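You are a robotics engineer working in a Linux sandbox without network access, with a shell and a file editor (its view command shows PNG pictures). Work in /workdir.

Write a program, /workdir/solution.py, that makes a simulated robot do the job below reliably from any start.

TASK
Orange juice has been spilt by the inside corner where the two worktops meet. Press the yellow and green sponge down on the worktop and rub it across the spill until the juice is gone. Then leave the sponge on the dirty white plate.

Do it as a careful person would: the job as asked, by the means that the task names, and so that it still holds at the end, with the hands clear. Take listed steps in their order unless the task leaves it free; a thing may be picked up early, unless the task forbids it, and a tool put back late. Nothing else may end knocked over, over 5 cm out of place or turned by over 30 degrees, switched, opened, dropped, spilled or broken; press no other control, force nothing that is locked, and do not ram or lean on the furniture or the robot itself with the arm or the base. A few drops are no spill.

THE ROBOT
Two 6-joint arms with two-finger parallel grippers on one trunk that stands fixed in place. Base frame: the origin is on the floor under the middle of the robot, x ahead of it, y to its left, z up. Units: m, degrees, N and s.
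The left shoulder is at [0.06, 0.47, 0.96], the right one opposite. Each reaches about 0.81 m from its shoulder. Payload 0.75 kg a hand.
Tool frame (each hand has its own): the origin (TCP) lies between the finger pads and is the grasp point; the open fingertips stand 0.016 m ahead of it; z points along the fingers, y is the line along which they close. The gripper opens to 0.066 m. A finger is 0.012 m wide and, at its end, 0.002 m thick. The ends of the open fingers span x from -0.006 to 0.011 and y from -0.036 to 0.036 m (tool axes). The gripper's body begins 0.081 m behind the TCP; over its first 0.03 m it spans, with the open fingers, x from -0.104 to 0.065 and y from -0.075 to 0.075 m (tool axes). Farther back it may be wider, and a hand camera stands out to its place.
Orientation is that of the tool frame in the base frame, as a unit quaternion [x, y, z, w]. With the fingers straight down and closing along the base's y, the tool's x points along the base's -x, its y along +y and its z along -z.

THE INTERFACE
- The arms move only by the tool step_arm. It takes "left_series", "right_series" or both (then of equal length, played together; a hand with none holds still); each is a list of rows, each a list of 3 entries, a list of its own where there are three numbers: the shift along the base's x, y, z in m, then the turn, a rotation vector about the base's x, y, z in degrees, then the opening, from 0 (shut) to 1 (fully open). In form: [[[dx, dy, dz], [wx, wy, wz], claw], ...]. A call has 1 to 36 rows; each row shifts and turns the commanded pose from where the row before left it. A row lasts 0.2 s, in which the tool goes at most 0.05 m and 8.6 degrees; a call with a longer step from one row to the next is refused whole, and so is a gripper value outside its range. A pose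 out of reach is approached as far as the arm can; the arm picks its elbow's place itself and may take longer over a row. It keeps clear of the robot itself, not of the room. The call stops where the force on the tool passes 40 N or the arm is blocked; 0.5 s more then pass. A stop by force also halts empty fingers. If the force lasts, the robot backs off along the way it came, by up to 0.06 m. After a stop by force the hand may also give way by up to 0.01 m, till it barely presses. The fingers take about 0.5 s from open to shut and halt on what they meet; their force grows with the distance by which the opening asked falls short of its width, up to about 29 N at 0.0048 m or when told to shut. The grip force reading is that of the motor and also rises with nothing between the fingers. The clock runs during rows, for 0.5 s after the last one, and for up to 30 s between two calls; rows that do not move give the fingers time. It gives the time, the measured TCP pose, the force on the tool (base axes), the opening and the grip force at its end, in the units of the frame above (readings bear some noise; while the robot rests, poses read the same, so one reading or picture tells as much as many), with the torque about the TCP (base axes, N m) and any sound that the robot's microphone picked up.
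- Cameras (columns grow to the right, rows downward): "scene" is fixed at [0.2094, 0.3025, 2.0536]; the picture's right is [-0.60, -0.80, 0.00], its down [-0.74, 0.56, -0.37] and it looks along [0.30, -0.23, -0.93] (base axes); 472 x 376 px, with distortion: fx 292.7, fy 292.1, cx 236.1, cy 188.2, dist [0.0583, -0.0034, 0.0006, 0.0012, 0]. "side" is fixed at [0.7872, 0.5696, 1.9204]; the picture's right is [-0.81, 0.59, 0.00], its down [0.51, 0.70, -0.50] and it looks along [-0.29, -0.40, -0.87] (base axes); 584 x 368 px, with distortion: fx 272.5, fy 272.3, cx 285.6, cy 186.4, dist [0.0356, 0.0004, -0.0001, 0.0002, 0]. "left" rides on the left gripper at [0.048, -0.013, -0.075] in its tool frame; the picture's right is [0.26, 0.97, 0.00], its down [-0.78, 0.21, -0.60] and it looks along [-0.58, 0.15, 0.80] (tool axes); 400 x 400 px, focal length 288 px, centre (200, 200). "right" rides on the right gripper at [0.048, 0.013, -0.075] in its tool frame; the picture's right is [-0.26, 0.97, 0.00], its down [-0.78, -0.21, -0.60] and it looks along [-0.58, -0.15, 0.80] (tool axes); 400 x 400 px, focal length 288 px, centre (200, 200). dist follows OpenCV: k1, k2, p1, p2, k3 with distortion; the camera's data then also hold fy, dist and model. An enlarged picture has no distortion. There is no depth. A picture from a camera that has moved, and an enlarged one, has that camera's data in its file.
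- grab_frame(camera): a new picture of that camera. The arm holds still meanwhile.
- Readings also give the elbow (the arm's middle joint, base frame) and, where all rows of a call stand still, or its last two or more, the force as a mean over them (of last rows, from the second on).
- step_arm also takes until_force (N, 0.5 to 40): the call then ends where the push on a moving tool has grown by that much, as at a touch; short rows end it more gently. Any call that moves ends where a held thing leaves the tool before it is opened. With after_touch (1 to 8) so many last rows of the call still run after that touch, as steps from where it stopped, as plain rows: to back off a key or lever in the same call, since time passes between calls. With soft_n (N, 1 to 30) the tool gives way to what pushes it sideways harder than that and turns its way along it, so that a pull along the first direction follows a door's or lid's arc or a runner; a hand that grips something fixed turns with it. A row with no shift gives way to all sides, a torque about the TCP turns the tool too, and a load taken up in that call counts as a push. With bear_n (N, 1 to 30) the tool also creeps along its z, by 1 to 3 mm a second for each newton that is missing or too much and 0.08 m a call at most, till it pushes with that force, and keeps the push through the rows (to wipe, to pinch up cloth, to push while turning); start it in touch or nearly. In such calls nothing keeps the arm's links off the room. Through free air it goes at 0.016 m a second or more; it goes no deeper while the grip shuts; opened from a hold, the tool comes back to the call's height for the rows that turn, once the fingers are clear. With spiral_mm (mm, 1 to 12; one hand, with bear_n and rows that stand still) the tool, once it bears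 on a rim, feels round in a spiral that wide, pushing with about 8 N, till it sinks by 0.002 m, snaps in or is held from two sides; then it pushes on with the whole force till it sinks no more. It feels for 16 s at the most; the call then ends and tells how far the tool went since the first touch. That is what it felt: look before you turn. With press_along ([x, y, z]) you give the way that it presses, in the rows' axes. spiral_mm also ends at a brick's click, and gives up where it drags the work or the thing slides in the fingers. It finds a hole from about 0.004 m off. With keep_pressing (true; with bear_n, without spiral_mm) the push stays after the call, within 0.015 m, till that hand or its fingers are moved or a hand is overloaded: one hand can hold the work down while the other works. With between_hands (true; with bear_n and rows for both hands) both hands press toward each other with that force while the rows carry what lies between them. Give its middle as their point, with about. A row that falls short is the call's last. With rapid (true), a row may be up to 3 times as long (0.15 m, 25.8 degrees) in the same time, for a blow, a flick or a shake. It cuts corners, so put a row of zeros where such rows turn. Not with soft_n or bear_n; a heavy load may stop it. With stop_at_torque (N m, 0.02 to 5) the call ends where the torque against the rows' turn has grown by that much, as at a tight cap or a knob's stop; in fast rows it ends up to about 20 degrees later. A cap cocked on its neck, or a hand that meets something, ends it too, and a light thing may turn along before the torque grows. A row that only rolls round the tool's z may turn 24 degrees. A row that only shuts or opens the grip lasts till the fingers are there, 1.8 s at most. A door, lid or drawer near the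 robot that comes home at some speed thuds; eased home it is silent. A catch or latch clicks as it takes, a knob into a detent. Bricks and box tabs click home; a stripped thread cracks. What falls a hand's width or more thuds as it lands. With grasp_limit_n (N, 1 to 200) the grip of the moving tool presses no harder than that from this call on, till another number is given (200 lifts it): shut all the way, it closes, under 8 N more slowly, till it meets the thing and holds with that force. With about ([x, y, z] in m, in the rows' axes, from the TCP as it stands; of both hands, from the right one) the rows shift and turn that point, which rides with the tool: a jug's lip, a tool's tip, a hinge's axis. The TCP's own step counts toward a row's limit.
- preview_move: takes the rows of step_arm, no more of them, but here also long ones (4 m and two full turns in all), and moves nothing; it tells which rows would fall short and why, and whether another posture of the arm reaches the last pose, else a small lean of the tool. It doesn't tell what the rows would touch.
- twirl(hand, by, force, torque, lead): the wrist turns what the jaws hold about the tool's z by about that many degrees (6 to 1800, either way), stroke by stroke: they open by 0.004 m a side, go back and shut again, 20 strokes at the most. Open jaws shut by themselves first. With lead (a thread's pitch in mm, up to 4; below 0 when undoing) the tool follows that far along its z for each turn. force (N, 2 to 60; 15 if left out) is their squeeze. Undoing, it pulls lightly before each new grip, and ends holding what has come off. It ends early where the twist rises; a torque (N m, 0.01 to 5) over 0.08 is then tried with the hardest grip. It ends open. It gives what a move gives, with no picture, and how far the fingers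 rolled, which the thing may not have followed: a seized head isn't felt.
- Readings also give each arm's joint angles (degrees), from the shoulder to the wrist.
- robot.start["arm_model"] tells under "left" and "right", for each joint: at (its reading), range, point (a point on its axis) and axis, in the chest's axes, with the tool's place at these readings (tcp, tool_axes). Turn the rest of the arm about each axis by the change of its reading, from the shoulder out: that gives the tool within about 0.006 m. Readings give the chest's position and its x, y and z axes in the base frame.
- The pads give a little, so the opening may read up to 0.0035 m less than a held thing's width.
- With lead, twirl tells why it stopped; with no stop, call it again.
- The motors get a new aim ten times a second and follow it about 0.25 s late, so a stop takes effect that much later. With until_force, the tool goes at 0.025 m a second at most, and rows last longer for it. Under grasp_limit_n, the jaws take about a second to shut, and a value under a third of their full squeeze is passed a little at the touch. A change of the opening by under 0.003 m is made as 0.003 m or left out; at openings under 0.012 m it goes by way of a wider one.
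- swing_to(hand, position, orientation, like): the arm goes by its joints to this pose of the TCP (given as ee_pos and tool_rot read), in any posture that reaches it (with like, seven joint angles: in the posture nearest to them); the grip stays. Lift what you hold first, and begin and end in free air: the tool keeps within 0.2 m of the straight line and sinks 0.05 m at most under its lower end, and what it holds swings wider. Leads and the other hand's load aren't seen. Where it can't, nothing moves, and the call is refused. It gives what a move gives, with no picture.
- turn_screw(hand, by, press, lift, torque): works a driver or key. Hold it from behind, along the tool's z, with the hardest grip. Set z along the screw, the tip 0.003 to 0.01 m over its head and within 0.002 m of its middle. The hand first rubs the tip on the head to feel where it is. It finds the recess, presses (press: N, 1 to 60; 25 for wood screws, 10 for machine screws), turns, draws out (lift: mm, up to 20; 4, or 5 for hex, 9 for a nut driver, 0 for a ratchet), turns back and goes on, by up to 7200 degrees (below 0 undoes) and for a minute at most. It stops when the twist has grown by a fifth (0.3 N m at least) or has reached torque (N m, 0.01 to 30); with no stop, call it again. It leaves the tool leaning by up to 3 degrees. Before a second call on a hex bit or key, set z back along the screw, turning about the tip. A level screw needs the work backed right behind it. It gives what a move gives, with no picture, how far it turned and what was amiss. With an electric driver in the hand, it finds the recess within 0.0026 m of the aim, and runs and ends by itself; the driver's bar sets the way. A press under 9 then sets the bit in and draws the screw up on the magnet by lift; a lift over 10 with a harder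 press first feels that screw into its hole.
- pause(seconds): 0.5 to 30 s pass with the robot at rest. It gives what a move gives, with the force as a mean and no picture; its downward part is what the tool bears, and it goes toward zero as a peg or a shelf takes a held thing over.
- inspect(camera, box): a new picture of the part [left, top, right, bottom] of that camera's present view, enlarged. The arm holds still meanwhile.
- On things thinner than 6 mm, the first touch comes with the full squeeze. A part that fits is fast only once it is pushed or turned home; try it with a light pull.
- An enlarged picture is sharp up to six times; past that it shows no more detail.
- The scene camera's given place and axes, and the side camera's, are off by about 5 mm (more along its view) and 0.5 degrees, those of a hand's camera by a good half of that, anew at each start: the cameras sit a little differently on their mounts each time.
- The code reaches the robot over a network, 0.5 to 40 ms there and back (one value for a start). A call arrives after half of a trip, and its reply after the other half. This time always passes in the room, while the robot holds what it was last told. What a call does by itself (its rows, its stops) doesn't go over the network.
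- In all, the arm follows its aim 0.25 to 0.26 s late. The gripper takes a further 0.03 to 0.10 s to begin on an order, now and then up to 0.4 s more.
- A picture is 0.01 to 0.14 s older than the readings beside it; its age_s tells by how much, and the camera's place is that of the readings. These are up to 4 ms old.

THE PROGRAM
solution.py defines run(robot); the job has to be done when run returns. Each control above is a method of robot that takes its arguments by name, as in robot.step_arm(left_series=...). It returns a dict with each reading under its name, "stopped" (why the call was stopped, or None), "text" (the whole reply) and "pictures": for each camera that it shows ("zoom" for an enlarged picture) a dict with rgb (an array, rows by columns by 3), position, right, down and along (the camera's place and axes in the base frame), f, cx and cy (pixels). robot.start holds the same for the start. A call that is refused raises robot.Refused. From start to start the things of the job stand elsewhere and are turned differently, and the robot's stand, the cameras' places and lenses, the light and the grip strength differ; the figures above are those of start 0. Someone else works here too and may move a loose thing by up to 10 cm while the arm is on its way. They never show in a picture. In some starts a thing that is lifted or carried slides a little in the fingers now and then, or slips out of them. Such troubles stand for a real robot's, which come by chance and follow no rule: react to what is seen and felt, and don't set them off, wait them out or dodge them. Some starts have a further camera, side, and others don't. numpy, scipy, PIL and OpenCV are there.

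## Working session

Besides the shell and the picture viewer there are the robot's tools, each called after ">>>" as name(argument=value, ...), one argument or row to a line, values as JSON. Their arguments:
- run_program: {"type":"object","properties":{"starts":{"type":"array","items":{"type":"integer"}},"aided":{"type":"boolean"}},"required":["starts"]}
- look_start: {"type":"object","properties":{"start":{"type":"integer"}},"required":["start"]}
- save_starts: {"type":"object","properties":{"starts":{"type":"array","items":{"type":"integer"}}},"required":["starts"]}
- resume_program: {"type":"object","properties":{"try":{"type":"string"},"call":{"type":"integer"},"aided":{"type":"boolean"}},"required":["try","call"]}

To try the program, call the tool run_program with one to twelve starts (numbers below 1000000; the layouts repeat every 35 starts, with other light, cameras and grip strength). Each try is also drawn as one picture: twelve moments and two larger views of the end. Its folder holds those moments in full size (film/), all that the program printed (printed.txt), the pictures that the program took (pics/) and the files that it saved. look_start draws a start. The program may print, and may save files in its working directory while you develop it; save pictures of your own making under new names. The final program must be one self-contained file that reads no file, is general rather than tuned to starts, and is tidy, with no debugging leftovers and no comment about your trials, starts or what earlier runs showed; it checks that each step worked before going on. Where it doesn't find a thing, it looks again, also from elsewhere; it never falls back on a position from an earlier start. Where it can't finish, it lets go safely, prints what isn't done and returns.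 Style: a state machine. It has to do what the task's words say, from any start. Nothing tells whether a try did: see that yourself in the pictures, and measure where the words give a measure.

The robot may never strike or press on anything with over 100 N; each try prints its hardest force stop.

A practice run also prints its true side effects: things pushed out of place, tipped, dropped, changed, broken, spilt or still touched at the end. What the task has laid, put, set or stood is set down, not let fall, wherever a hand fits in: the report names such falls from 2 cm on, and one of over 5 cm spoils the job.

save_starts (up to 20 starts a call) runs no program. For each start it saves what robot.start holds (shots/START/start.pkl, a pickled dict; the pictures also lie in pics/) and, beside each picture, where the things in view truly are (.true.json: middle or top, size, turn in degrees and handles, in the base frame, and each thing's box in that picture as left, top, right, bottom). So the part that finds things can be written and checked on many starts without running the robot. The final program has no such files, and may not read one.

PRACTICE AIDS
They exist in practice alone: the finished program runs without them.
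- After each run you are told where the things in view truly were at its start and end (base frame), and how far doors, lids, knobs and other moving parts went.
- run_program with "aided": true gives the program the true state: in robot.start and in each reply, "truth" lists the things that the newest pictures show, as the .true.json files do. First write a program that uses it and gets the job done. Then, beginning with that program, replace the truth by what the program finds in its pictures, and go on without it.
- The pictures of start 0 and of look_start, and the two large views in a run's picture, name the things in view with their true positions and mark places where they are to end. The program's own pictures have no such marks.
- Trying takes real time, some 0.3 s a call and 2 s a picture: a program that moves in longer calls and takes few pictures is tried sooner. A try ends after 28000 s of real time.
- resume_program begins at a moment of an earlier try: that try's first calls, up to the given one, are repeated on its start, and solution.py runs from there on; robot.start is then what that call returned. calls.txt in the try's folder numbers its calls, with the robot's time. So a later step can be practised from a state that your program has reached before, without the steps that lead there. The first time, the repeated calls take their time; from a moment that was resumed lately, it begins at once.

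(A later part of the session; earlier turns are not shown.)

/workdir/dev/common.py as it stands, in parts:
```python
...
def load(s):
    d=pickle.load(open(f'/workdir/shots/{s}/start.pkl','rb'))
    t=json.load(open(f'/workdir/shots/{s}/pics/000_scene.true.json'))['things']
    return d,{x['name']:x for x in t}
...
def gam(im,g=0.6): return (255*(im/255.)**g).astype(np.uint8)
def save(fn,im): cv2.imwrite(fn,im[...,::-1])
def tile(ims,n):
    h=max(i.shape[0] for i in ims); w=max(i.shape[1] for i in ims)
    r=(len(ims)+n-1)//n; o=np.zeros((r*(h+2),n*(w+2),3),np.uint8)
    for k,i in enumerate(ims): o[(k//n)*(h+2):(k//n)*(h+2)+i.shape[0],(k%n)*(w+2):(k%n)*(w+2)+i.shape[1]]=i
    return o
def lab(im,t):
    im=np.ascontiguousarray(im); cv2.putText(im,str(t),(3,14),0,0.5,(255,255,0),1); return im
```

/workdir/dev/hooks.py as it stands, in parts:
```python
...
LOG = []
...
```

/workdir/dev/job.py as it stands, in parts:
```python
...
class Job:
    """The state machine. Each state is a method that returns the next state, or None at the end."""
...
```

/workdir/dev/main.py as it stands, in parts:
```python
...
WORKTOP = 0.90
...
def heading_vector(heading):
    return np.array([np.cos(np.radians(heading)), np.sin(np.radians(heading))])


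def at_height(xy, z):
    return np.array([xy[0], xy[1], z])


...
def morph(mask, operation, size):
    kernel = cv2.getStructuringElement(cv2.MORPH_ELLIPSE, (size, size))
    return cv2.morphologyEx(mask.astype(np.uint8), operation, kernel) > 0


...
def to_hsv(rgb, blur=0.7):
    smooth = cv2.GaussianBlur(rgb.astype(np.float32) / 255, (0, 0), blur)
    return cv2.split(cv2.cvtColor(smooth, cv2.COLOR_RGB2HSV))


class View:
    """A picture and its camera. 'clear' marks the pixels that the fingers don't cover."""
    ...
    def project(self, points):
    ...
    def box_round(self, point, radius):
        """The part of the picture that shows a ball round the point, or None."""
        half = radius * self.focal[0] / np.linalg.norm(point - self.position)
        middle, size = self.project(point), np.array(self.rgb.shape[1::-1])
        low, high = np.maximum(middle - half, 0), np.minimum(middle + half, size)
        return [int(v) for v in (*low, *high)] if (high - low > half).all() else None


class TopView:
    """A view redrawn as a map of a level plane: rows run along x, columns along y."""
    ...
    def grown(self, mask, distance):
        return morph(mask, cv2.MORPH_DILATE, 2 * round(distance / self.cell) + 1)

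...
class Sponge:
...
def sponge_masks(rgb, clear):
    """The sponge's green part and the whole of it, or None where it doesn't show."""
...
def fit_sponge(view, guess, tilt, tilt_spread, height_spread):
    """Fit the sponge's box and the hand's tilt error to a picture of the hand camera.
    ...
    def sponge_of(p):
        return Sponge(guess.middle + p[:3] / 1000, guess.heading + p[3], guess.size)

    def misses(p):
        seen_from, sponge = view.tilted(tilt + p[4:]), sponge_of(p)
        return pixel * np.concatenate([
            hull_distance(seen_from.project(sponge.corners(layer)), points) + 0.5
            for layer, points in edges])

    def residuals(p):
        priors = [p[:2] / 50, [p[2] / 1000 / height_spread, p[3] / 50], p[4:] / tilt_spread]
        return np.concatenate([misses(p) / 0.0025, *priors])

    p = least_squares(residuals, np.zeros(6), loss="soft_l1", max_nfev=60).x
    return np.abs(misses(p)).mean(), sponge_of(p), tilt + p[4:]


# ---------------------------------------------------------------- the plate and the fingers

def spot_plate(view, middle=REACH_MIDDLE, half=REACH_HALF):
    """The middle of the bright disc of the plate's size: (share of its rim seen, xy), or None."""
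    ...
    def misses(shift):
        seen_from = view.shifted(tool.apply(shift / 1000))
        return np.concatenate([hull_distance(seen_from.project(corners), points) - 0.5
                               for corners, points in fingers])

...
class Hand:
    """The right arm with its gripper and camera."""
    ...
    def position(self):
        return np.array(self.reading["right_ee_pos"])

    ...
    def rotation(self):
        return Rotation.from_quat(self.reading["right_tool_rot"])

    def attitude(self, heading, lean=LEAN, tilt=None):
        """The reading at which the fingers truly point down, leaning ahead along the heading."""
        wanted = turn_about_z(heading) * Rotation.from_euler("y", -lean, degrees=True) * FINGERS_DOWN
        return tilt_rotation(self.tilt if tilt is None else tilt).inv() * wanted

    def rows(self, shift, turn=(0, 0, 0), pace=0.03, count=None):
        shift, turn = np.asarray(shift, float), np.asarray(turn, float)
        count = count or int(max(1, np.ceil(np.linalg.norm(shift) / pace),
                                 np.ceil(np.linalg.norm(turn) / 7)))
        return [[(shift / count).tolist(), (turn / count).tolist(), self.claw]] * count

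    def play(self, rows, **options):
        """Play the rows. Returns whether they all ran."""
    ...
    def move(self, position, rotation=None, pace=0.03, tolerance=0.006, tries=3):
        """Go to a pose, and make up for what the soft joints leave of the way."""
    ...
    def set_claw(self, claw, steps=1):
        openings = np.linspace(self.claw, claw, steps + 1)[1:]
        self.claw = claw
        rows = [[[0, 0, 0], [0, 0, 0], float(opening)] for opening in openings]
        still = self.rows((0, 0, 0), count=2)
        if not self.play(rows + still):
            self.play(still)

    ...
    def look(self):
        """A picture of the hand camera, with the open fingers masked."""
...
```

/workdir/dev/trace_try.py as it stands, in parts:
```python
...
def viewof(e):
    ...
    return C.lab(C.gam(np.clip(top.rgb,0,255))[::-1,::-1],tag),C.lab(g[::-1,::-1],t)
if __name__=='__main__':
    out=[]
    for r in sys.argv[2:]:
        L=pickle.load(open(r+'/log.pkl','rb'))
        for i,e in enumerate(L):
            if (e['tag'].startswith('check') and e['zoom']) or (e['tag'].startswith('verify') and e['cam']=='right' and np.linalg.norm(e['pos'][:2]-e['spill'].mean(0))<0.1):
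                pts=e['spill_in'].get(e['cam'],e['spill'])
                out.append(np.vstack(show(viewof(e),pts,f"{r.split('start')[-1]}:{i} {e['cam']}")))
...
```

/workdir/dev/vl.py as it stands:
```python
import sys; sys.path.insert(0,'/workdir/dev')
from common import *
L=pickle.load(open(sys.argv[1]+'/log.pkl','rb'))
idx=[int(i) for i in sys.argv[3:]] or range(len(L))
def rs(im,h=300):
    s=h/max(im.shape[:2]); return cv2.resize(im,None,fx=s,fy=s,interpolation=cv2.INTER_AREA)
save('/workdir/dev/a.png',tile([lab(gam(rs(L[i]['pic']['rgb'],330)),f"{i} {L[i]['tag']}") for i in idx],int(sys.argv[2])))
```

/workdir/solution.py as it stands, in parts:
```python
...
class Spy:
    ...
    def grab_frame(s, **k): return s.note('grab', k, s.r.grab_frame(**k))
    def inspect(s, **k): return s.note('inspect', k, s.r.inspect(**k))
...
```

View /workdir/runs/008_start0/film.png

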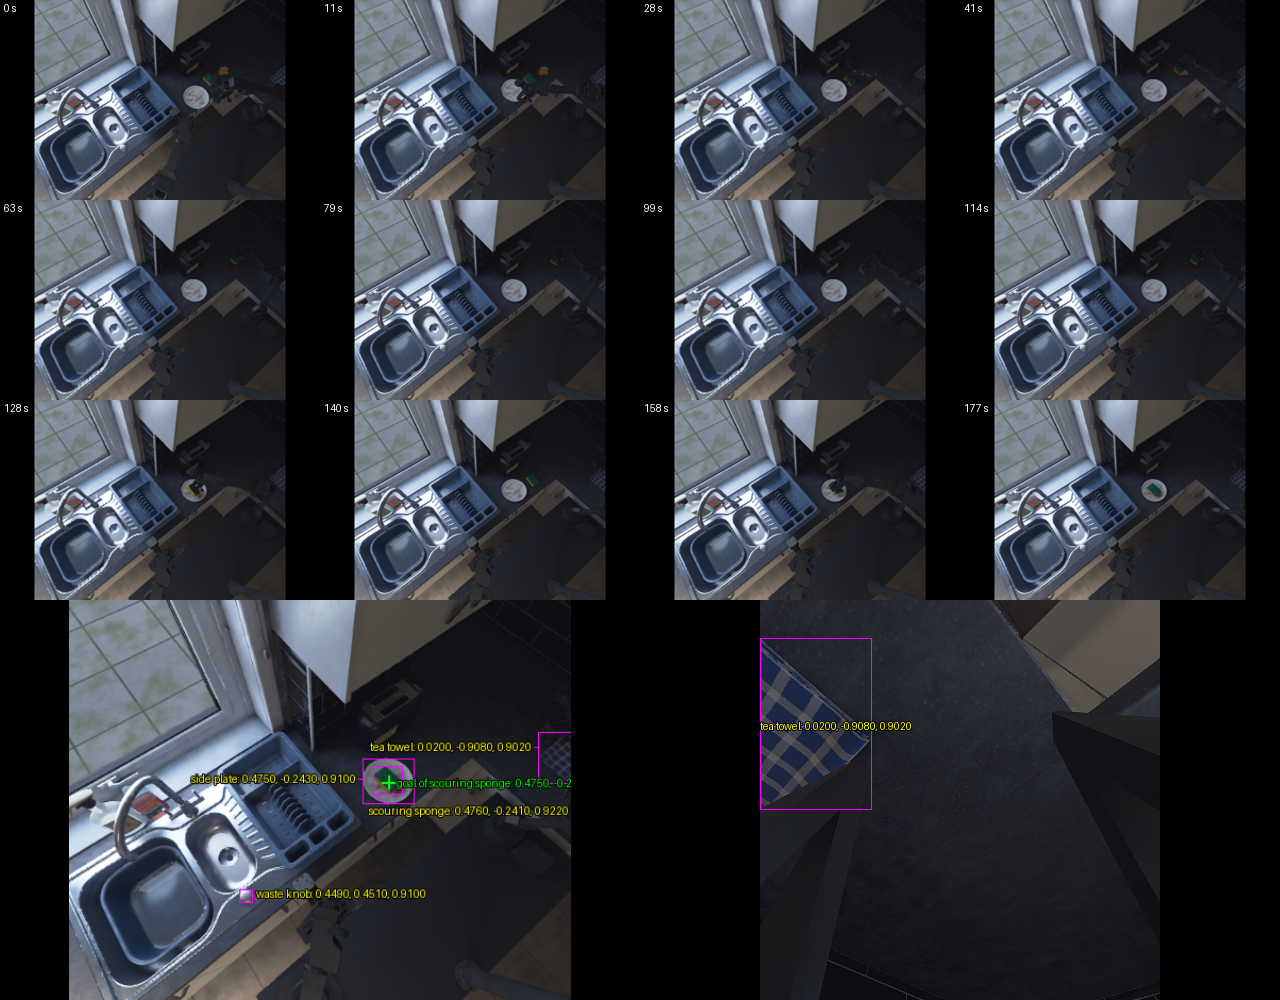

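```bash
cd /workdir; cat > dev/p1.py <<'E'

import pickle
def run(robot):
    h=Hand(robot); h.claw=0.3; out=[]
    def snap(tag):
        for cam in ('side','right'):
            if cam=='right': r=robot.grab_frame(camera=cam); p=r['pictures'][cam]
            else:
                v=View(robot.grab_frame(camera=cam)['pictures'][cam]) if not hasattr(snap,'v') else snap.v; snap.v=v
                r=robot.inspect(camera=cam,box=v.box_round(h.position,0.09)); p=r['pictures']['zoom']
            out.append(dict(tag=tag,pic=p,cam=cam,truth=r.get('truth'),pos=h.position,rot=h.rotation.as_quat()))
        t=[x for x in r['truth'] if 'sponge' in x['name']]
        print(tag,h.position,h.reading['right_finger_gap'],h.reading['right_gripper_force'],t)
    snap('held')
    h.set_claw(1.0,steps=5); snap('open')
    h.play(h.rows([0,0,0.03],pace=0.01)); snap('up1')
    h.play(h.rows([0,0,0.02],pace=0.01)); snap('up2')
    h.play(h.rows([0,0,0.02],pace=0.01)); snap('up3')
    pickle.dump(out,open('log.pkl','wb'))
E
cat dev/main.py dev/p1.py > solution.py
```

```text
(no output)
```

>>> resume_program(
  try="runs/008_start0",
  call=87,
  aided=true,
)

```text
start 0: the program ran to its end; ended at 129 s after 15 calls; force stops 0; side effects: sponge is still touched; picture: runs/009_start0/film.png
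truly, at the start (base frame, m): scouring sponge middle [0.47, -0.41, 0.916]; side plate middle [0.421, -0.216, 0.91], turned -93.0 degrees; dish rack middle [0.654, 0.132, 0.943], turned -90.0 degrees
truly, at the end (base frame, m): scouring sponge middle [0.476, -0.233, 0.94]; side plate middle [0.475, -0.243, 0.91], turned -92.0 degrees; toaster middle [0.682, -0.395, 0.993], turned -90.0 degrees; toaster lever middle [0.682, -0.446, 1.011], slid to -0.0 (shut 0.0, open 0.056); waste knob middle [0.449, 0.451, 0.91], turned to 70.0 degrees (shut 0.0, open 70.0); dish rack middle [0.654, 0.132, 0.943], turned -90.0 degrees
truly, parts that move: waste knob turns from 0 (shut) to 70 (open) degrees: 70 at the start, 70 to 70 on the way, 70 at the end; toaster lever slides from 0 (shut) to 56 (open) mm: -0 at the start, -0 to -0 on the way, -0 at the end; right pan cupboard door turns from 0 (shut) to 88 (open) degrees: 0 at the start, 0 to 0 on the way, 0 at the end
held [ 0.4799 -0.2409  0.9317] 0.0224 15.8 [{'name': 'scouring sponge', 'centre': [0.475, -0.238, 0.924], 'corners': [[0.514, -0.27, 0.912], [0.516, -0.207, 0.913], [0.432, -0.206, 0.91], [0.433, -0.27, 0.92]], 'top_z': 0.941}]
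open [ 0.4795 -0.2408  0.9314] 0.0658 0.1 [{'name': 'scouring sponge', 'centre': [0.475, -0.238, 0.922], 'corners': [[0.522, -0.267, 0.91], [0.521, -0.206, 0.909], [0.428, -0.209, 0.91], [0.43, -0.269, 0.91]], 'top_z': 0.938}]
up1 [ 0.4764 -0.2436  0.9419] 0.0658 0.1 [{'name': 'scouring sponge', 'centre': [0.475, -0.239, 0.922], 'corners': [[0.522, -0.268, 0.91], [0.519, -0.207, 0.91], [0.427, -0.211, 0.91], [0.43, -0.272, 0.91]], 'top_z': 0.938}]
up2 [ 0.4774 -0.2431  0.9586] 0.0658 0.1 [{'name': 'scouring sponge', 'centre': [0.475, -0.238, 0.929], 'corners': [[0.519, -0.271, 0.944], [0.523, -0.208, 0.925], [0.431, -0.206, 0.915], [0.428, -0.268, 0.933]], 'top_z': 0.952}]
up3 [ 0.478  -0.2422  0.9774] 0.0658 0.0 [{'name': 'scouring sponge', 'centre': [0.476, -0.233, 0.94], 'corners': [[0.526, -0.208, 0.951], [0.437, -0.193, 0.93], [0.426, -0.256, 0.929], [0.514, -0.273, 0.951]], 'top_z': 0.974}]
```

```bash
cd /workdir; python3 dev/vl.py runs/009_start0 5 0 2 4 6 8 1 3 5 7 9
```

```text
(no output)
```

View /workdir/dev/a.png

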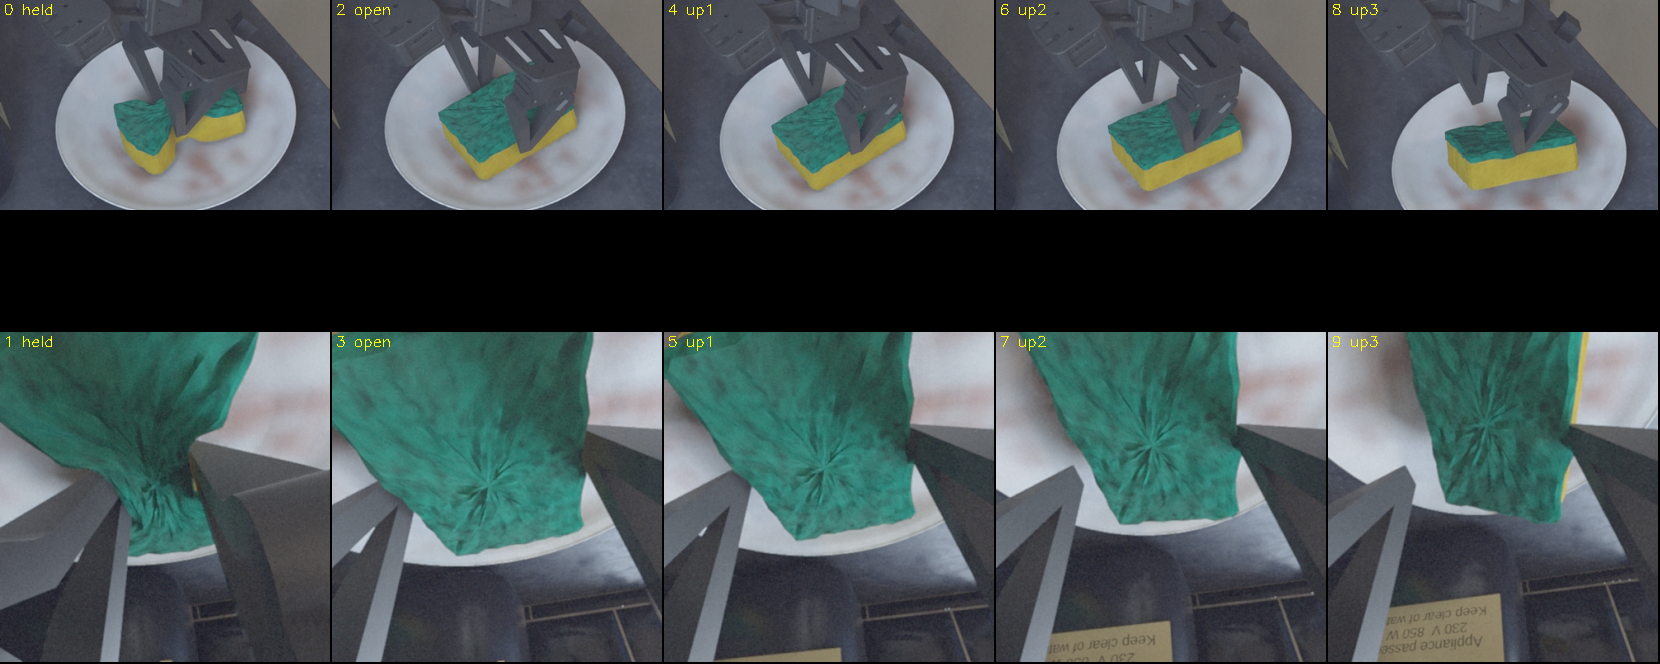

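```bash
cd /workdir; cat > dev/p0.py <<'E'

import pickle
np.set_printoptions(precision=4, suppress=True, linewidth=200)
OUT=[]
def mk(robot):
    h=Hand(robot); h.claw=0.3
    v=View(robot.grab_frame(camera='side')['pictures']['side']); box=v.box_round(h.position+[0,0,0.01],0.1)
    def snap(tag,pics=('side',)):
        for cam in pics:
            if cam=='right': r=robot.grab_frame(camera=cam); p=r['pictures'][cam]
            else: r=robot.inspect(camera=cam,box=box); p=r['pictures']['zoom']
            OUT.append(dict(tag=tag,pic=p,cam=cam,truth=r.get('truth'),pos=h.position,rot=h.rotation.as_quat()))
        t=[x for x in r['truth'] if 'sponge' in x['name']]
        print(tag,h.position,h.reading['right_force'],[(x['centre'],x['top_z']) for x in t])
        pickle.dump(OUT,open('log.pkl','wb'))
    return h,snap
E
cat > dev/p1.py <<'E'
def run(robot):
    h,snap=mk(robot)
    h.set_claw(1.0,steps=5)
    h.play(h.rows([0,0,0.052],pace=0.01)); snap('up2')
    h.reading=robot.pause(seconds=8); snap('wait')
    for d in ([0,0.02,0],[0,-0.04,0],[0,0.02,0],[0.02,0,0],[-0.04,0,0],[0.02,0,0]):
        h.play(h.rows(d,pace=0.02)); snap(str(d))
    h.play(h.rows([0,0,0.015],pace=0.01)); snap('up3')
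    h.reading=robot.pause(seconds=8); snap('wait')
E
cat dev/main.py dev/p0.py dev/p1.py > solution.py
```

```text
(no output)
```

>>> resume_program(
  try="runs/008_start0",
  call=87,
  aided=true,
)

```text
start 0: the program ran to its end; ended at 151 s after 22 calls; force stops 0; side effects: none; picture: runs/010_start0/film.png
truly, at the start (base frame, m): scouring sponge middle [0.47, -0.41, 0.916]; side plate middle [0.421, -0.216, 0.91], turned -93.0 degrees; dish rack middle [0.654, 0.132, 0.943], turned -90.0 degrees
truly, at the end (base frame, m): scouring sponge middle [0.483, -0.217, 0.923]; side plate middle [0.475, -0.243, 0.91], turned -92.0 degrees; toaster middle [0.682, -0.395, 0.993], turned -90.0 degrees; toaster lever middle [0.682, -0.446, 1.011], slid to -0.0 (shut 0.0, open 0.056); waste knob middle [0.449, 0.451, 0.91], turned to 70.0 degrees (shut 0.0, open 70.0); dish rack middle [0.654, 0.132, 0.943], turned -90.0 degrees
truly, parts that move: toaster lever slides from 0 (shut) to 56 (open) mm: -0 at the start, -0 to -0 on the way, -0 at the end; waste knob turns from 0 (shut) to 70 (open) degrees: 70 at the start, 70 to 70 on the way, 70 at the end
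up2 [ 0.4778 -0.2428  0.9598] [-0.2, -0.3, -9.0] [([0.475, -0.238, 0.929], 0.952)]
wait [ 0.4785 -0.242   0.9634] [5.3, 3.3, -6.5] [([0.475, -0.236, 0.932], 0.957)]
[0, 0.02, 0] [ 0.477  -0.224   0.9777] [-15.0, -9.9, -5.4] [([0.475, -0.213, 0.941], 0.975)]
[0, -0.04, 0] [ 0.4792 -0.2595  0.9663] [16.1, 10.4, 0.7] [([0.474, -0.252, 0.933], 0.959)]
[0, 0.02, 0] [ 0.4772 -0.244   0.9761] [-13.2, -8.9, -6.4] [([0.475, -0.234, 0.94], 0.973)]
[0.02, 0, 0] [ 0.4958 -0.2414  0.9775] [-15.1, -8.7, -4.7] [([0.493, -0.231, 0.94], 0.974)]
[-0.04, 0, 0] [ 0.4614 -0.2411  0.9661] [17.0, 9.8, 2.0] [([0.461, -0.235, 0.934], 0.962)]
[0.02, 0, 0] [ 0.4756 -0.2413  0.9776] [-15.4, -7.3, -5.7] [([0.474, -0.231, 0.94], 0.974)]
up3 [ 0.4772 -0.2412  0.9889] [-11.6, -6.2, -7.0] [([0.483, -0.217, 0.923], 0.94)]
wait [ 0.4783 -0.241   0.9906] [-4.5, -3.4, -2.3] [([0.483, -0.217, 0.923], 0.939)]
```

```bash
cd /workdir; python3 - <<'E'
s=open('dev/main.py').read()
old=s[s.index("    def residuals(p):\n        priors"):s.index("# ---------------------------------------------------------------- the plate and the fingers")]
new='''    def residuals(p):
        misfits = misses(p) / 0.0025
        priors = [p[:2] / 50, [p[2] / 1000 / height_spread, p[3] / 50], p[4:] / tilt_spread]
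        return np.concatenate([misfits / np.sqrt(1 + np.abs(misfits)), *priors])

    limits = np.array([60, 60, 25, 40, 20, 20])
    p = least_squares(residuals, np.zeros(6), bounds=(-limits, limits), max_nfev=60).x
    return np.abs(misses(p)).mean(), sponge_of(p), tilt + p[4:]


'''
s=s.replace(old,new)
open('dev/main.py','w').write(s)
E
cat > dev/p2.py <<'E'

def grasp(self):
    hand=self.hand
    for off in (0,-0.0015,0.0015,-0.003,0.003,-0.0045,0.0045,0):
        sponge,tilt=self.sponge,hand.tilt
        for k in range(5):
            side=heading_vector(sponge.heading+90)
            if k==0: hand.move(at_height(sponge.middle[:2]-0.012*heading_vector(sponge.heading),sponge.top+0.04),hand.attitude(sponge.heading,tilt=tilt),pace=0.02,tolerance=0.004,tries=2)
            hand.move(at_height(sponge.middle[:2]-off*side,sponge.top+0.028),hand.attitude(sponge.heading,tilt=tilt),pace=0.02,tolerance=0.0007,tries=2)
            f=fit_sponge(hand.look(),sponge,tilt,1.5,0.004)
            sponge,tilt=f[1:]; aside=(sponge.middle-hand.position)[:2]@heading_vector(sponge.heading+90)
            if abs(aside-off)<0.0007: break
        self.sponge=sponge
        depth=sponge.top+0.016-0.008
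        for _ in range(3):
            if hand.position[2]-depth<0.002: break
            hand.play(hand.rows([0,0,depth-hand.position[2]],pace=0.006))
        aside2=(sponge.middle-hand.position)[:2]@heading_vector(sponge.heading+90)
        f=fit_sponge(hand.look(),sponge,tilt,6,0.004)
        t=[x for x in LOG[-1]['truth'] if 'sponge' in x['name']][0]
        a3=(f[1].middle-hand.position)[:2]@heading_vector(f[1].heading+90)
        print(f"RES aside {aside*1000:.1f} after {aside2*1000:.1f} tips {1000*(hand.position[2]-0.016-sponge.top):.1f} | fit mis {f[0]*1000:.2f} aside {a3*1000:.1f} dz {1000*(f[1].middle[2]-sponge.middle[2]):.1f} dtilt {(f[2]-tilt).round(1)} | true {t['centre']} top {t['top_z']} F {hand.reading['right_force']}")
        hand.move(at_height(hand.position,sponge.top+0.045),pace=0.01)
    return None
Job.grasp=grasp
E
cat dev/main.py dev/job.py dev/p2.py dev/hooks.py > solution.py
```

```text
(no output)
```

>>> run_program(
  starts=[5,0,6,15],
  aided=true,
)

```text
start 5: the program ran to its end; ended at 84 s after 116 calls; force stops 0; side effects: none; picture: runs/011_start5/film.png
truly, at the start (base frame, m): scouring sponge middle [0.42, -0.41, 0.916]; side plate middle [0.394, -0.257, 0.91], turned -168.0 degrees; toaster middle [0.632, -0.395, 0.993], turned -90.0 degrees; dish rack middle [0.604, 0.132, 0.943], turned -90.0 degrees; toaster lever middle [0.632, -0.446, 1.011], slid to -0.0 (shut 0.0, open 0.056); browning dial middle [0.632, -0.539, 0.945], turned to 60.0 degrees (shut 0.0, open 240.0)
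truly, at the end (base frame, m): scouring sponge middle [0.415, -0.412, 0.916]; side plate middle [0.394, -0.257, 0.91], turned -168.0 degrees; toaster middle [0.632, -0.395, 0.993], turned -90.0 degrees; toaster lever middle [0.632, -0.446, 1.011], slid to -0.0 (shut 0.0, open 0.056); browning dial middle [0.632, -0.539, 0.945], turned to 60.0 degrees (shut 0.0, open 240.0); waste knob middle [0.399, 0.451, 0.91], turned to 70.0 degrees (shut 0.0, open 70.0); toaster cord middle [0.721, -0.634, 0.91]
truly, parts that move: toaster lever slides from 0 (shut) to 56 (open) mm: -0 at the start, -0 to -0 on the way, -0 at the end; browning dial turns from 0 (shut) to 240 (open) degrees: 60 at the start, 60 to 60 on the way, 60 at the end; waste knob turns from 0 (shut) to 70 (open) degrees: 70 at the start, 70 to 70 on the way, 70 at the end; right pan cupboard door turns from 0 (shut) to 88 (open) degrees: 0 at the start, 0 to 0 on the way, 0 at the end

start 0: the program ran to its end; ended at 99 s after 131 calls; force stops 0; side effects: none; picture: runs/011_start0/film.png
truly, at the start (base frame, m): scouring sponge middle [0.47, -0.41, 0.916]; side plate middle [0.421, -0.216, 0.91], turned -93.0 degrees; dish rack middle [0.654, 0.132, 0.943], turned -90.0 degrees
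truly, at the end (base frame, m): scouring sponge middle [0.473, -0.396, 0.916]; side plate middle [0.421, -0.216, 0.91], turned -93.0 degrees; toaster middle [0.682, -0.395, 0.993], turned -90.0 degrees; toaster lever middle [0.682, -0.446, 1.011], slid to -0.0 (shut 0.0, open 0.056); toaster cord middle [0.771, -0.634, 0.91]; waste knob middle [0.449, 0.451, 0.91], turned to 70.0 degrees (shut 0.0, open 70.0)
truly, parts that move: waste knob turns from 0 (shut) to 70 (open) degrees: 70 at the start, 70 to 70 on the way, 70 at the end; toaster lever slides from 0 (shut) to 56 (open) mm: -0 at the start, -0 to -0 on the way, -0 at the end; browning dial turns from 0 (shut) to 240 (open) degrees: 60 at the start, 60 to 60 on the way, 60 at the end; right pan cupboard door turns from 0 (shut) to 88 (open) degrees: 0 at the start, 0 to 0 on the way, 0 at the end

start 6: the program ran to its end; ended at 99 s after 133 calls; force stops 0; side effects: none; picture: runs/011_start6/film.png
truly, at the start (base frame, m): scouring sponge middle [0.37, -0.41, 0.916]; side plate middle [0.328, -0.189, 0.91], turned -81.0 degrees; dish rack middle [0.554, 0.131, 0.943], turned -90.0 degrees; toaster middle [0.582, -0.395, 0.993], turned -90.0 degrees; toaster lever middle [0.582, -0.447, 1.011], slid to -0.0 (shut 0.0, open 0.056); waste knob middle [0.349, 0.451, 0.91], turned to 70.0 degrees (shut 0.0, open 70.0)
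truly, at the end (base frame, m): scouring sponge middle [0.364, -0.416, 0.916]; side plate middle [0.328, -0.189, 0.91], turned -81.0 degrees; toaster middle [0.582, -0.395, 0.993], turned -90.0 degrees; browning dial middle [0.582, -0.539, 0.945], turned to 60.0 degrees (shut 0.0, open 240.0); waste knob middle [0.349, 0.451, 0.91], turned to 70.0 degrees (shut 0.0, open 70.0); toaster cord middle [0.671, -0.634, 0.91]; dish rack middle [0.554, 0.131, 0.943], turned -90.0 degrees
truly, parts that move: toaster lever slides from 0 (shut) to 56 (open) mm: -0 at the start, -0 to -0 on the way, -0 at the end; waste knob turns from 0 (shut) to 70 (open) degrees: 70 at the start, 70 to 70 on the way, 70 at the end; browning dial turns from 0 (shut) to 240 (open) degrees: 60 at the start, 60 to 60 on the way, 60 at the end; right pan cupboard door turns from 0 (shut) to 88 (open) degrees: 0 at the start, 0 to 0 on the way, 0 at the end

start 15: the program ran to its end; ended at 85 s after 108 calls; force stops 0; side effects: none; picture: runs/011_start15/film.png
truly, at the start (base frame, m): scouring sponge middle [0.37, -0.41, 0.916]; side plate middle [0.343, -0.165, 0.91], turned 72.0 degrees; dish rack middle [0.554, 0.132, 0.943], turned -90.0 degrees; toaster middle [0.582, -0.395, 0.993], turned -90.0 degrees; toaster lever middle [0.582, -0.446, 1.011], slid to -0.0 (shut 0.0, open 0.056); waste knob middle [0.349, 0.451, 0.91], turned to 70.0 degrees (shut 0.0, open 70.0)
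truly, at the end (base frame, m): scouring sponge middle [0.365, -0.415, 0.916]; side plate middle [0.343, -0.165, 0.91], turned 72.0 degrees; toaster middle [0.582, -0.395, 0.993], turned -90.0 degrees; toaster lever middle [0.582, -0.446, 1.011], slid to -0.0 (shut 0.0, open 0.056); waste knob middle [0.349, 0.451, 0.91], turned to 70.0 degrees (shut 0.0, open 70.0); toaster cord middle [0.671, -0.634, 0.91]; dish rack middle [0.554, 0.132, 0.943], turned -90.0 degrees
truly, parts that move: toaster lever slides from 0 (shut) to 56 (open) mm: -0 at the start, -0 to -0 on the way, -0 at the end; waste knob turns from 0 (shut) to 70 (open) degrees: 70 at the start, 70 to 70 on the way, 70 at the end; browning dial turns from 0 (shut) to 240 (open) degrees: 60 at the start, 60 to 60 on the way, 60 at the end; right pan cupboard door turns from 0 (shut) to 88 (open) degrees: 0 at the start, 0 to 0 on the way, 0 at the end
```

```bash
cd /workdir; for s in 5 0 6 15; do echo "## $s"; grep -E "^RES|mount" runs/011_start$s/log.txt | cut -c1-200; done
```

```text
## 5
  fit_camera_mount [ 0.0006 -0.0003  0.0014]
RES aside -0.3 after -0.3 tips -7.8 | fit mis 0.85 aside -0.4 dz 0.0 dtilt [0.2 0.4] | true [0.42, -0.41, 0.916] top 0.932 F [0.5, 0.7, 7.1]
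RES aside -1.4 after -2.3 tips -7.5 | fit mis 0.67 aside -3.3 dz 0.7 dtilt [-2.5  0.1] | true [0.42, -0.41, 0.916] top 0.933 F [1.2, -1.1, 8.7]
RES aside 1.7 after 0.6 tips -8.8 | fit mis 0.95 aside -0.0 dz -0.4 dtilt [0.2 0.2] | true [0.419, -0.41, 0.916] top 0.932 F [1.5, -0.5, 7.0]
RES aside -3.6 after -4.6 tips -6.7 | fit mis 0.72 aside -5.6 dz 0.5 dtilt [-2.1  0.1] | true [0.419, -0.411, 0.916] top 0.933 F [1.5, -1.6, 8.0]
RES aside 2.7 after 2.0 tips -8.3 | fit mis 1.12 aside 1.3 dz -0.2 dtilt [0.  0.2] | true [0.418, -0.41, 0.916] top 0.932 F [0.8, 0.9, 6.8]
RES aside -4.9 after -5.7 tips -7.5 | fit mis 0.96 aside -7.6 dz 0.8 dtilt [-3.8 -0.2] | true [0.418, -0.412, 0.916] top 0.934 F [1.2, -0.4, 9.9]
RES aside 5.1 after 3.3 tips -8.4 | fit mis 1.60 aside 5.1 dz 0.8 dtilt [ 3.7 -0.5] | true [0.416, -0.411, 0.917] top 0.934 F [1.1, 0.3, 9.0]
RES aside -0.5 after -0.9 tips -8.5 | fit mis 0.84 aside -0.6 dz -0.2 dtilt [0.1 0.5] | true [0.415, -0.412, 0.916] top 0.932 F [1.3, -0.4, 7.6]
## 0
  fit_camera_mount [-0.0041  0.0006  0.0047]
RES aside 0.3 after -0.2 tips -7.3 | fit mis 0.69 aside -0.9 dz 0.8 dtilt [-0.2  2.4] | true [0.47, -0.41, 0.916] top 0.932 F [2.1, 0.2, 6.2]
RES aside -2.0 after -2.0 tips -5.6 | fit mis 0.79 aside -3.7 dz 0.4 dtilt [-1.7  0.8] | true [0.47, -0.41, 0.916] top 0.932 F [3.1, 0.5, 7.4]
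RES aside 2.0 after 0.1 tips -7.6 | fit mis 0.80 aside -0.8 dz -0.4 dtilt [0.1 0.5] | true [0.47, -0.411, 0.916] top 0.932 F [3.3, -1.0, 6.1]
RES aside -2.9 after -2.4 tips -5.7 | fit mis 1.09 aside -4.4 dz 0.3 dtilt [-2.5  0.8] | true [0.47, -0.412, 0.916] top 0.933 F [2.1, 0.8, 8.7]
RES aside 3.5 after 2.2 tips -8.3 | fit mis 0.91 aside 1.1 dz 0.1 dtilt [0.1 0.3] | true [0.469, -0.413, 0.916] top 0.932 F [2.2, 0.7, 7.0]
RES aside -5.1 after -6.0 tips -7.2 | fit mis 1.60 aside -7.2 dz -2.1 dtilt [-2.2 -2. ] | true [0.476, -0.394, 0.916] top 0.933 F [2.4, -0.1, 9.5]
RES aside 4.7 after 3.3 tips -7.2 | fit mis 1.54 aside 3.8 dz 1.0 dtilt [2.4 1.2] | true [0.474, -0.394, 0.916] top 0.933 F [2.4, -0.9, 8.6]
RES aside -0.4 after -1.6 tips -8.2 | fit mis 0.75 aside -1.7 dz -0.1 dtilt [ 0.3 -0.2] | true [0.473, -0.396, 0.916] top 0.932 F [2.9, 1.5, 6.9]
## 6
  fit_camera_mount [ 0.0025  0.0016 -0.0013]
RES aside -1.0 after -2.5 tips -8.6 | fit mis 0.82 aside -1.6 dz -0.7 dtilt [-0.   0.5] | true [0.37, -0.41, 0.916] top 0.932 F [-0.1, 0.2, 6.5]
RES aside -1.3 after -2.1 tips -7.9 | fit mis 0.82 aside -1.8 dz -0.3 dtilt [0.  0.5] | true [0.37, -0.41, 0.916] top 0.932 F [1.3, 2.1, 6.6]
RES aside 1.5 after 1.2 tips -8.2 | fit mis 1.02 aside 1.5 dz -0.2 dtilt [0.2 0.6] | true [0.37, -0.41, 0.916] top 0.932 F [0.8, 1.0, 7.0]
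RES aside -3.1 after -2.9 tips -6.9 | fit mis 0.71 aside -4.3 dz 0.6 dtilt [-3.8 -0.1] | true [0.369, -0.412, 0.917] top 0.934 F [0.5, 1.1, 8.4]
RES aside 3.4 after 1.2 tips -8.0 | fit mis 1.11 aside 1.9 dz -0.4 dtilt [0.3 0.3] | true [0.368, -0.412, 0.916] top 0.932 F [0.0, -0.1, 7.0]
RES aside -4.5 after -5.7 tips -7.3 | fit mis 0.50 aside -6.7 dz 0.6 dtilt [-2.6 -0.4] | true [0.368, -0.414, 0.916] top 0.934 F [0.3, 0.9, 8.8]
RES aside 4.5 after 2.7 tips -6.7 | fit mis 1.33 aside 3.9 dz 0.2 dtilt [ 1.6 -0.1] | true [0.367, -0.414, 0.916] top 0.932 F [0.9, 0.5, 7.1]
RES aside -0.3 after 1.1 tips -8.8 | fit mis 1.13 aside 1.6 dz -0.2 dtilt [-0.   0.4] | true [0.365, -0.415, 0.916] top 0.932 F [0.6, -0.9, 6.8]
## 15
  fit_camera_mount [-0.0015 -0.0007 -0.0023]
RES aside -0.5 after -1.3 tips -6.3 | fit mis 0.72 aside -1.8 dz 0.2 dtilt [0.3 0.3] | true [0.37, -0.41, 0.916] top 0.932 F [1.4, 0.5, 6.7]
RES aside -0.8 after -2.1 tips -8.2 | fit mis 0.63 aside -2.2 dz -0.0 dtilt [0.3 0.5] | true [0.37, -0.41, 0.916] top 0.932 F [0.6, 0.2, 6.2]
RES aside 2.2 after -0.0 tips -7.1 | fit mis 0.82 aside -0.4 dz -0.1 dtilt [0.3 0.2] | true [0.37, -0.41, 0.916] top 0.932 F [1.6, 1.0, 5.6]
RES aside -3.0 after -4.0 tips -7.6 | fit mis 0.84 aside -5.8 dz 0.5 dtilt [-3.2  0.3] | true [0.37, -0.411, 0.916] top 0.934 F [0.8, 1.0, 8.1]
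RES aside 3.6 after 2.3 tips -7.2 | fit mis 1.13 aside 3.2 dz -0.3 dtilt [ 2.7 -1.5] | true [0.369, -0.411, 0.916] top 0.933 F [2.6, -0.8, 8.0]
RES aside -5.0 after -4.2 tips -7.4 | fit mis 0.75 aside -6.0 dz 0.9 dtilt [-2.6  0.4] | true [0.367, -0.413, 0.916] top 0.933 F [1.2, 1.2, 9.1]
RES aside 4.6 after 2.0 tips -7.7 | fit mis 1.40 aside 3.8 dz 1.3 dtilt [ 3.8 -1.3] | true [0.367, -0.413, 0.917] top 0.935 F [0.8, -0.6, 8.0]
RES aside -0.1 after -0.7 tips -6.1 | fit mis 0.86 aside -1.0 dz 0.1 dtilt [0.1 0.4] | true [0.365, -0.415, 0.916] top 0.932 F [0.6, 0.6, 6.1]
```

```bash
cd /workdir; cat > dev/trace2.py <<'E'
import sys; sys.path.insert(0,'/workdir/dev')
from trace_try import *
def capsule_mask(view, a, b, r, mask):
    for p in np.linspace(a,b,12):
        c=view.project(p); rad=r*view.focal[0]/max((p-view.position)@view.axes[2],0.05)
        cv2.circle(mask,(int(np.clip(c[0],-1e5,1e5)),int(np.clip(c[1],-1e5,1e5))),int(rad),1,-1)
def hide_arm(v,rd):
    tcp=np.array(rd['right_ee_pos']); R=Rotation.from_quat(rd['right_tool_rot'])
    pts=[np.array([0.06,-0.47,0.96]),np.array(rd['right_elbow']),tcp+R.apply([0,0,-0.2]),tcp+R.apply([0,0,-0.09])]
    m=np.zeros(v.clear.shape,np.uint8)
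    for a,b in zip(pts,pts[1:]): capsule_mask(v,a,b,0.075,m)
    v.clear=m==0
def ex2(view, spill, mode):
    middle=spill.mean(axis=0)
    top=TopView(view,middle,0.11,WORKTOP,0.001)
    red,green,blue=cv2.split(cv2.GaussianBlur(top.rgb,(0,0),2.5))
    warmth=(red-blue)/(red+blue+8)
    wet=np.zeros(top.seen.shape,np.uint8)
    cv2.fillConvexPoly(wet,cv2.convexHull(((spill-top.origin)/top.cell)[:,::-1].astype(np.int32)),1)
    zone=top.grown(wet,0.015)
    ring=top.grown(wet,0.045)&~zone&top.seen
    if ring.sum()<3000: return None
    whitish=(blue>2.2*np.percentile(blue[ring],35)+10)&(warmth<0.1)
    greenish=green-(red+blue)/2>0.15*green+3
    bare=top.seen&~top.grown(whitish|greenish,0.006)
    ring&=bare
    terms=np.dstack([np.ones_like(warmth),top.xy-middle]+([np.log(blue+4)] if mode else []))
    plain=ring
    for _ in range(4):
        k=np.linalg.lstsq(terms[plain],warmth[plain],rcond=None)[0]
        ex=warmth-terms@k
        plain=ring&(np.abs(ex)<3*np.median(np.abs(ex[ring]))+0.002)
    return top,ex,zone,bare,ring,k
if __name__=='__main__':
    out=[]
    for spec in sys.argv[2:]:
        r,idx=spec.split(':'); L=pickle.load(open('runs/'+r+'/log.pkl','rb'))
        for i in map(int,idx.split(',')):
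            e=L[i]; v=viewof(e); pts=e['spill_in'].get(e['cam'],e['spill'])
            if e['cam']!='right': hide_arm(v,e['reading'])
            col=[]
            for mode in (0,1):
                res=ex2(v,pts,mode)
                if res is None: col=[np.zeros((220,220,3),np.uint8)]*3; break
                top,ex,zone,bare,ring,k=res
                if mode==0: col.append(C.lab(C.gam(np.clip(top.rgb,0,255))[::-1,::-1],f"{r[9:]}:{i} {e['cam']}"))
                g=np.repeat(np.clip(ex*1500+100,0,255).astype(np.uint8)[...,None],3,2)
                g[~bare]=(0,0,120); g[zone&~morph(zone,cv2.MORPH_ERODE,3)]=(255,0,0)
                z=np.sort(ex[zone&bare]); 
                col.append(C.lab(g[::-1,::-1],f"{z[-40] if len(z)>40 else -1:.3f} r{np.percentile(ex[ring],99):.3f} k{k[-1]:.2f}"))
            out.append(np.vstack(col))
    C.save('/workdir/dev/a.png',C.tile(out,int(sys.argv[1])))
E
python3 dev/trace2.py 9 008_start3:16,17,21,22 008_start5:19,20,25 008_start0:16,17,22,32 008_start1:15,16,21,35 008_start7:15,16,31
```

```text
(no output)
```

View /workdir/dev/a.png

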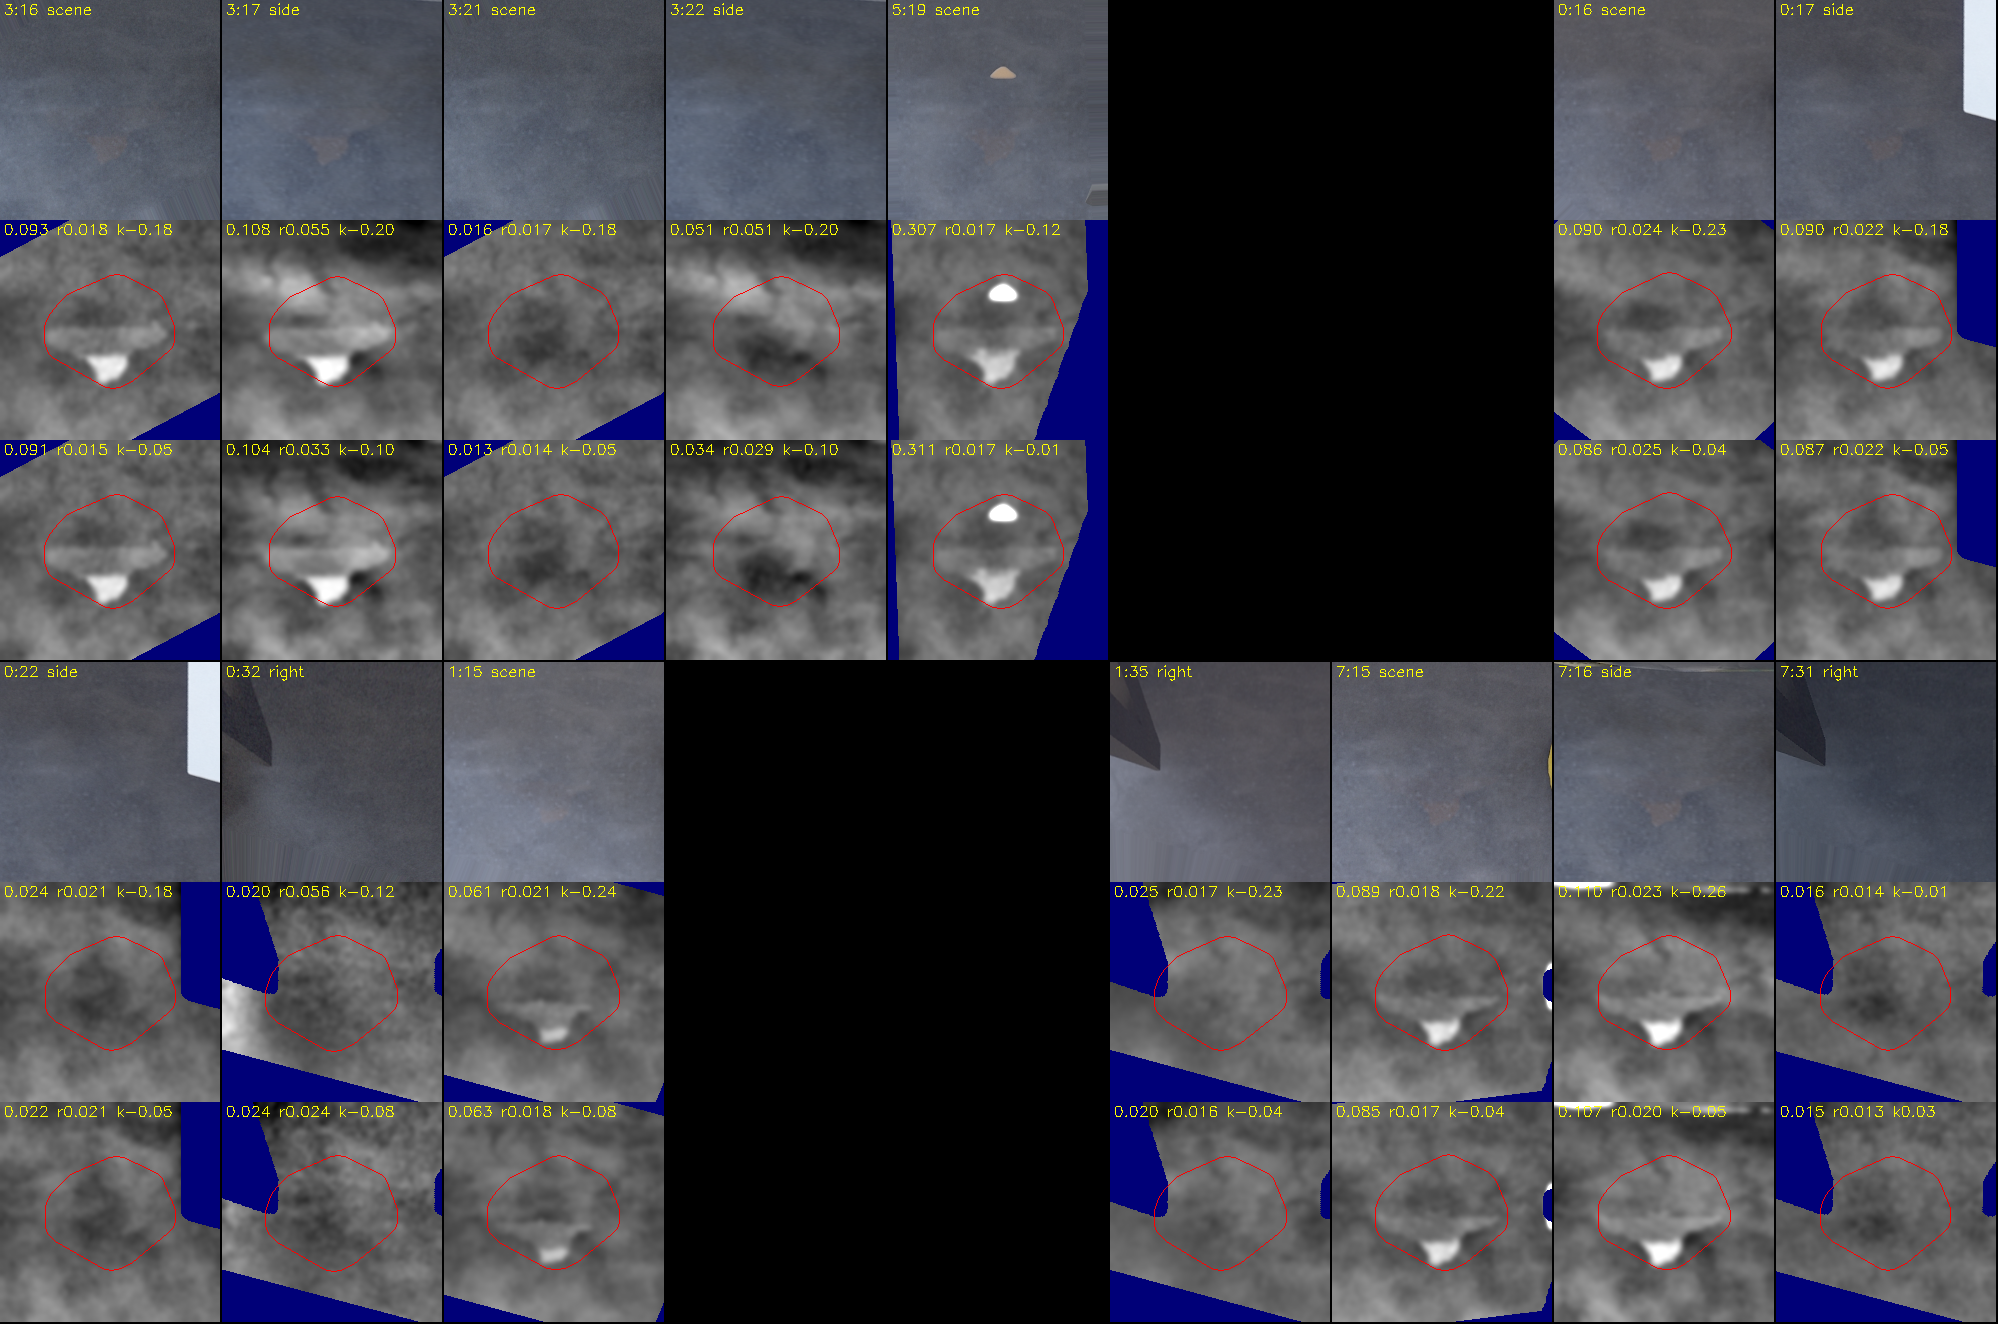

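```bash
cd /workdir; python3 - <<'E'
import sys; sys.path.insert(0,'dev')
from trace_try import *
ims=[]
for r,i in (('008_start6',21),('008_start6',6),('008_start0',38),('008_start0',6),('008_start1',38),('008_start7',34)):
    L=pickle.load(open(f'runs/{r}/log.pkl','rb')); e=L[i]; v=viewof(e)
    g,w=sponge_masks(v.rgb,v.clear); im=C.gam(v.rgb).copy()
    im[w&~morph(w,cv2.MORPH_ERODE,3)]=(255,0,0)
    h,s,val=to_hsv(v.rgb)
    near=morph(g,cv2.MORPH_DILATE,41)&~morph(g,cv2.MORPH_DILATE,5)&(s>0.3)&(h<100)
    print(r,i,'yellow hue',np.percentile(h[near],[10,50,90]).round(),'sat',np.percentile(s[near],[10,50,90]).round(2),'val',np.percentile(val[near],[10,50,90]).round(2),'green',np.median(h[g]).round(),np.median(s[g]).round(2),np.median(val[g]).round(2))
    ims.append(C.lab(im,f'{r} {i}'))
    if i==6:
        e=L[5]; h,s,val=to_hsv(e['pic']['rgb']); m=(s>0.25)&(h<45)&(val>0.3); print('   juice',np.percentile(h[m],[10,50,90]).round(),np.percentile(s[m],[10,50,90]).round(2),np.percentile(val[m],[10,50,90]).round(2))
C.save('dev/a.png',C.tile(ims,3))
E
```

```text
008_start6 21 yellow hue [27. 32. 37.] sat [0.33 0.37 0.43] val [0.1  0.11 0.17] green 169.0 0.67 0.17
008_start6 6 yellow hue [38. 41. 45.] sat [0.51 0.72 0.75] val [0.21 0.28 0.3 ] green 170.0 0.78 0.29
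   juice [27. 28. 29.] [0.34 0.4  0.44] [0.4  0.46 0.47]
008_start0 38 yellow hue [39. 41. 43.] sat [0.59 0.76 0.78] val [0.25 0.31 0.33] green 167.0 0.71 0.24Traceback (most recent call last):
  File "<stdin>", line 6, in <module>
TypeError: cannot unpack non-iterable NoneType object
```

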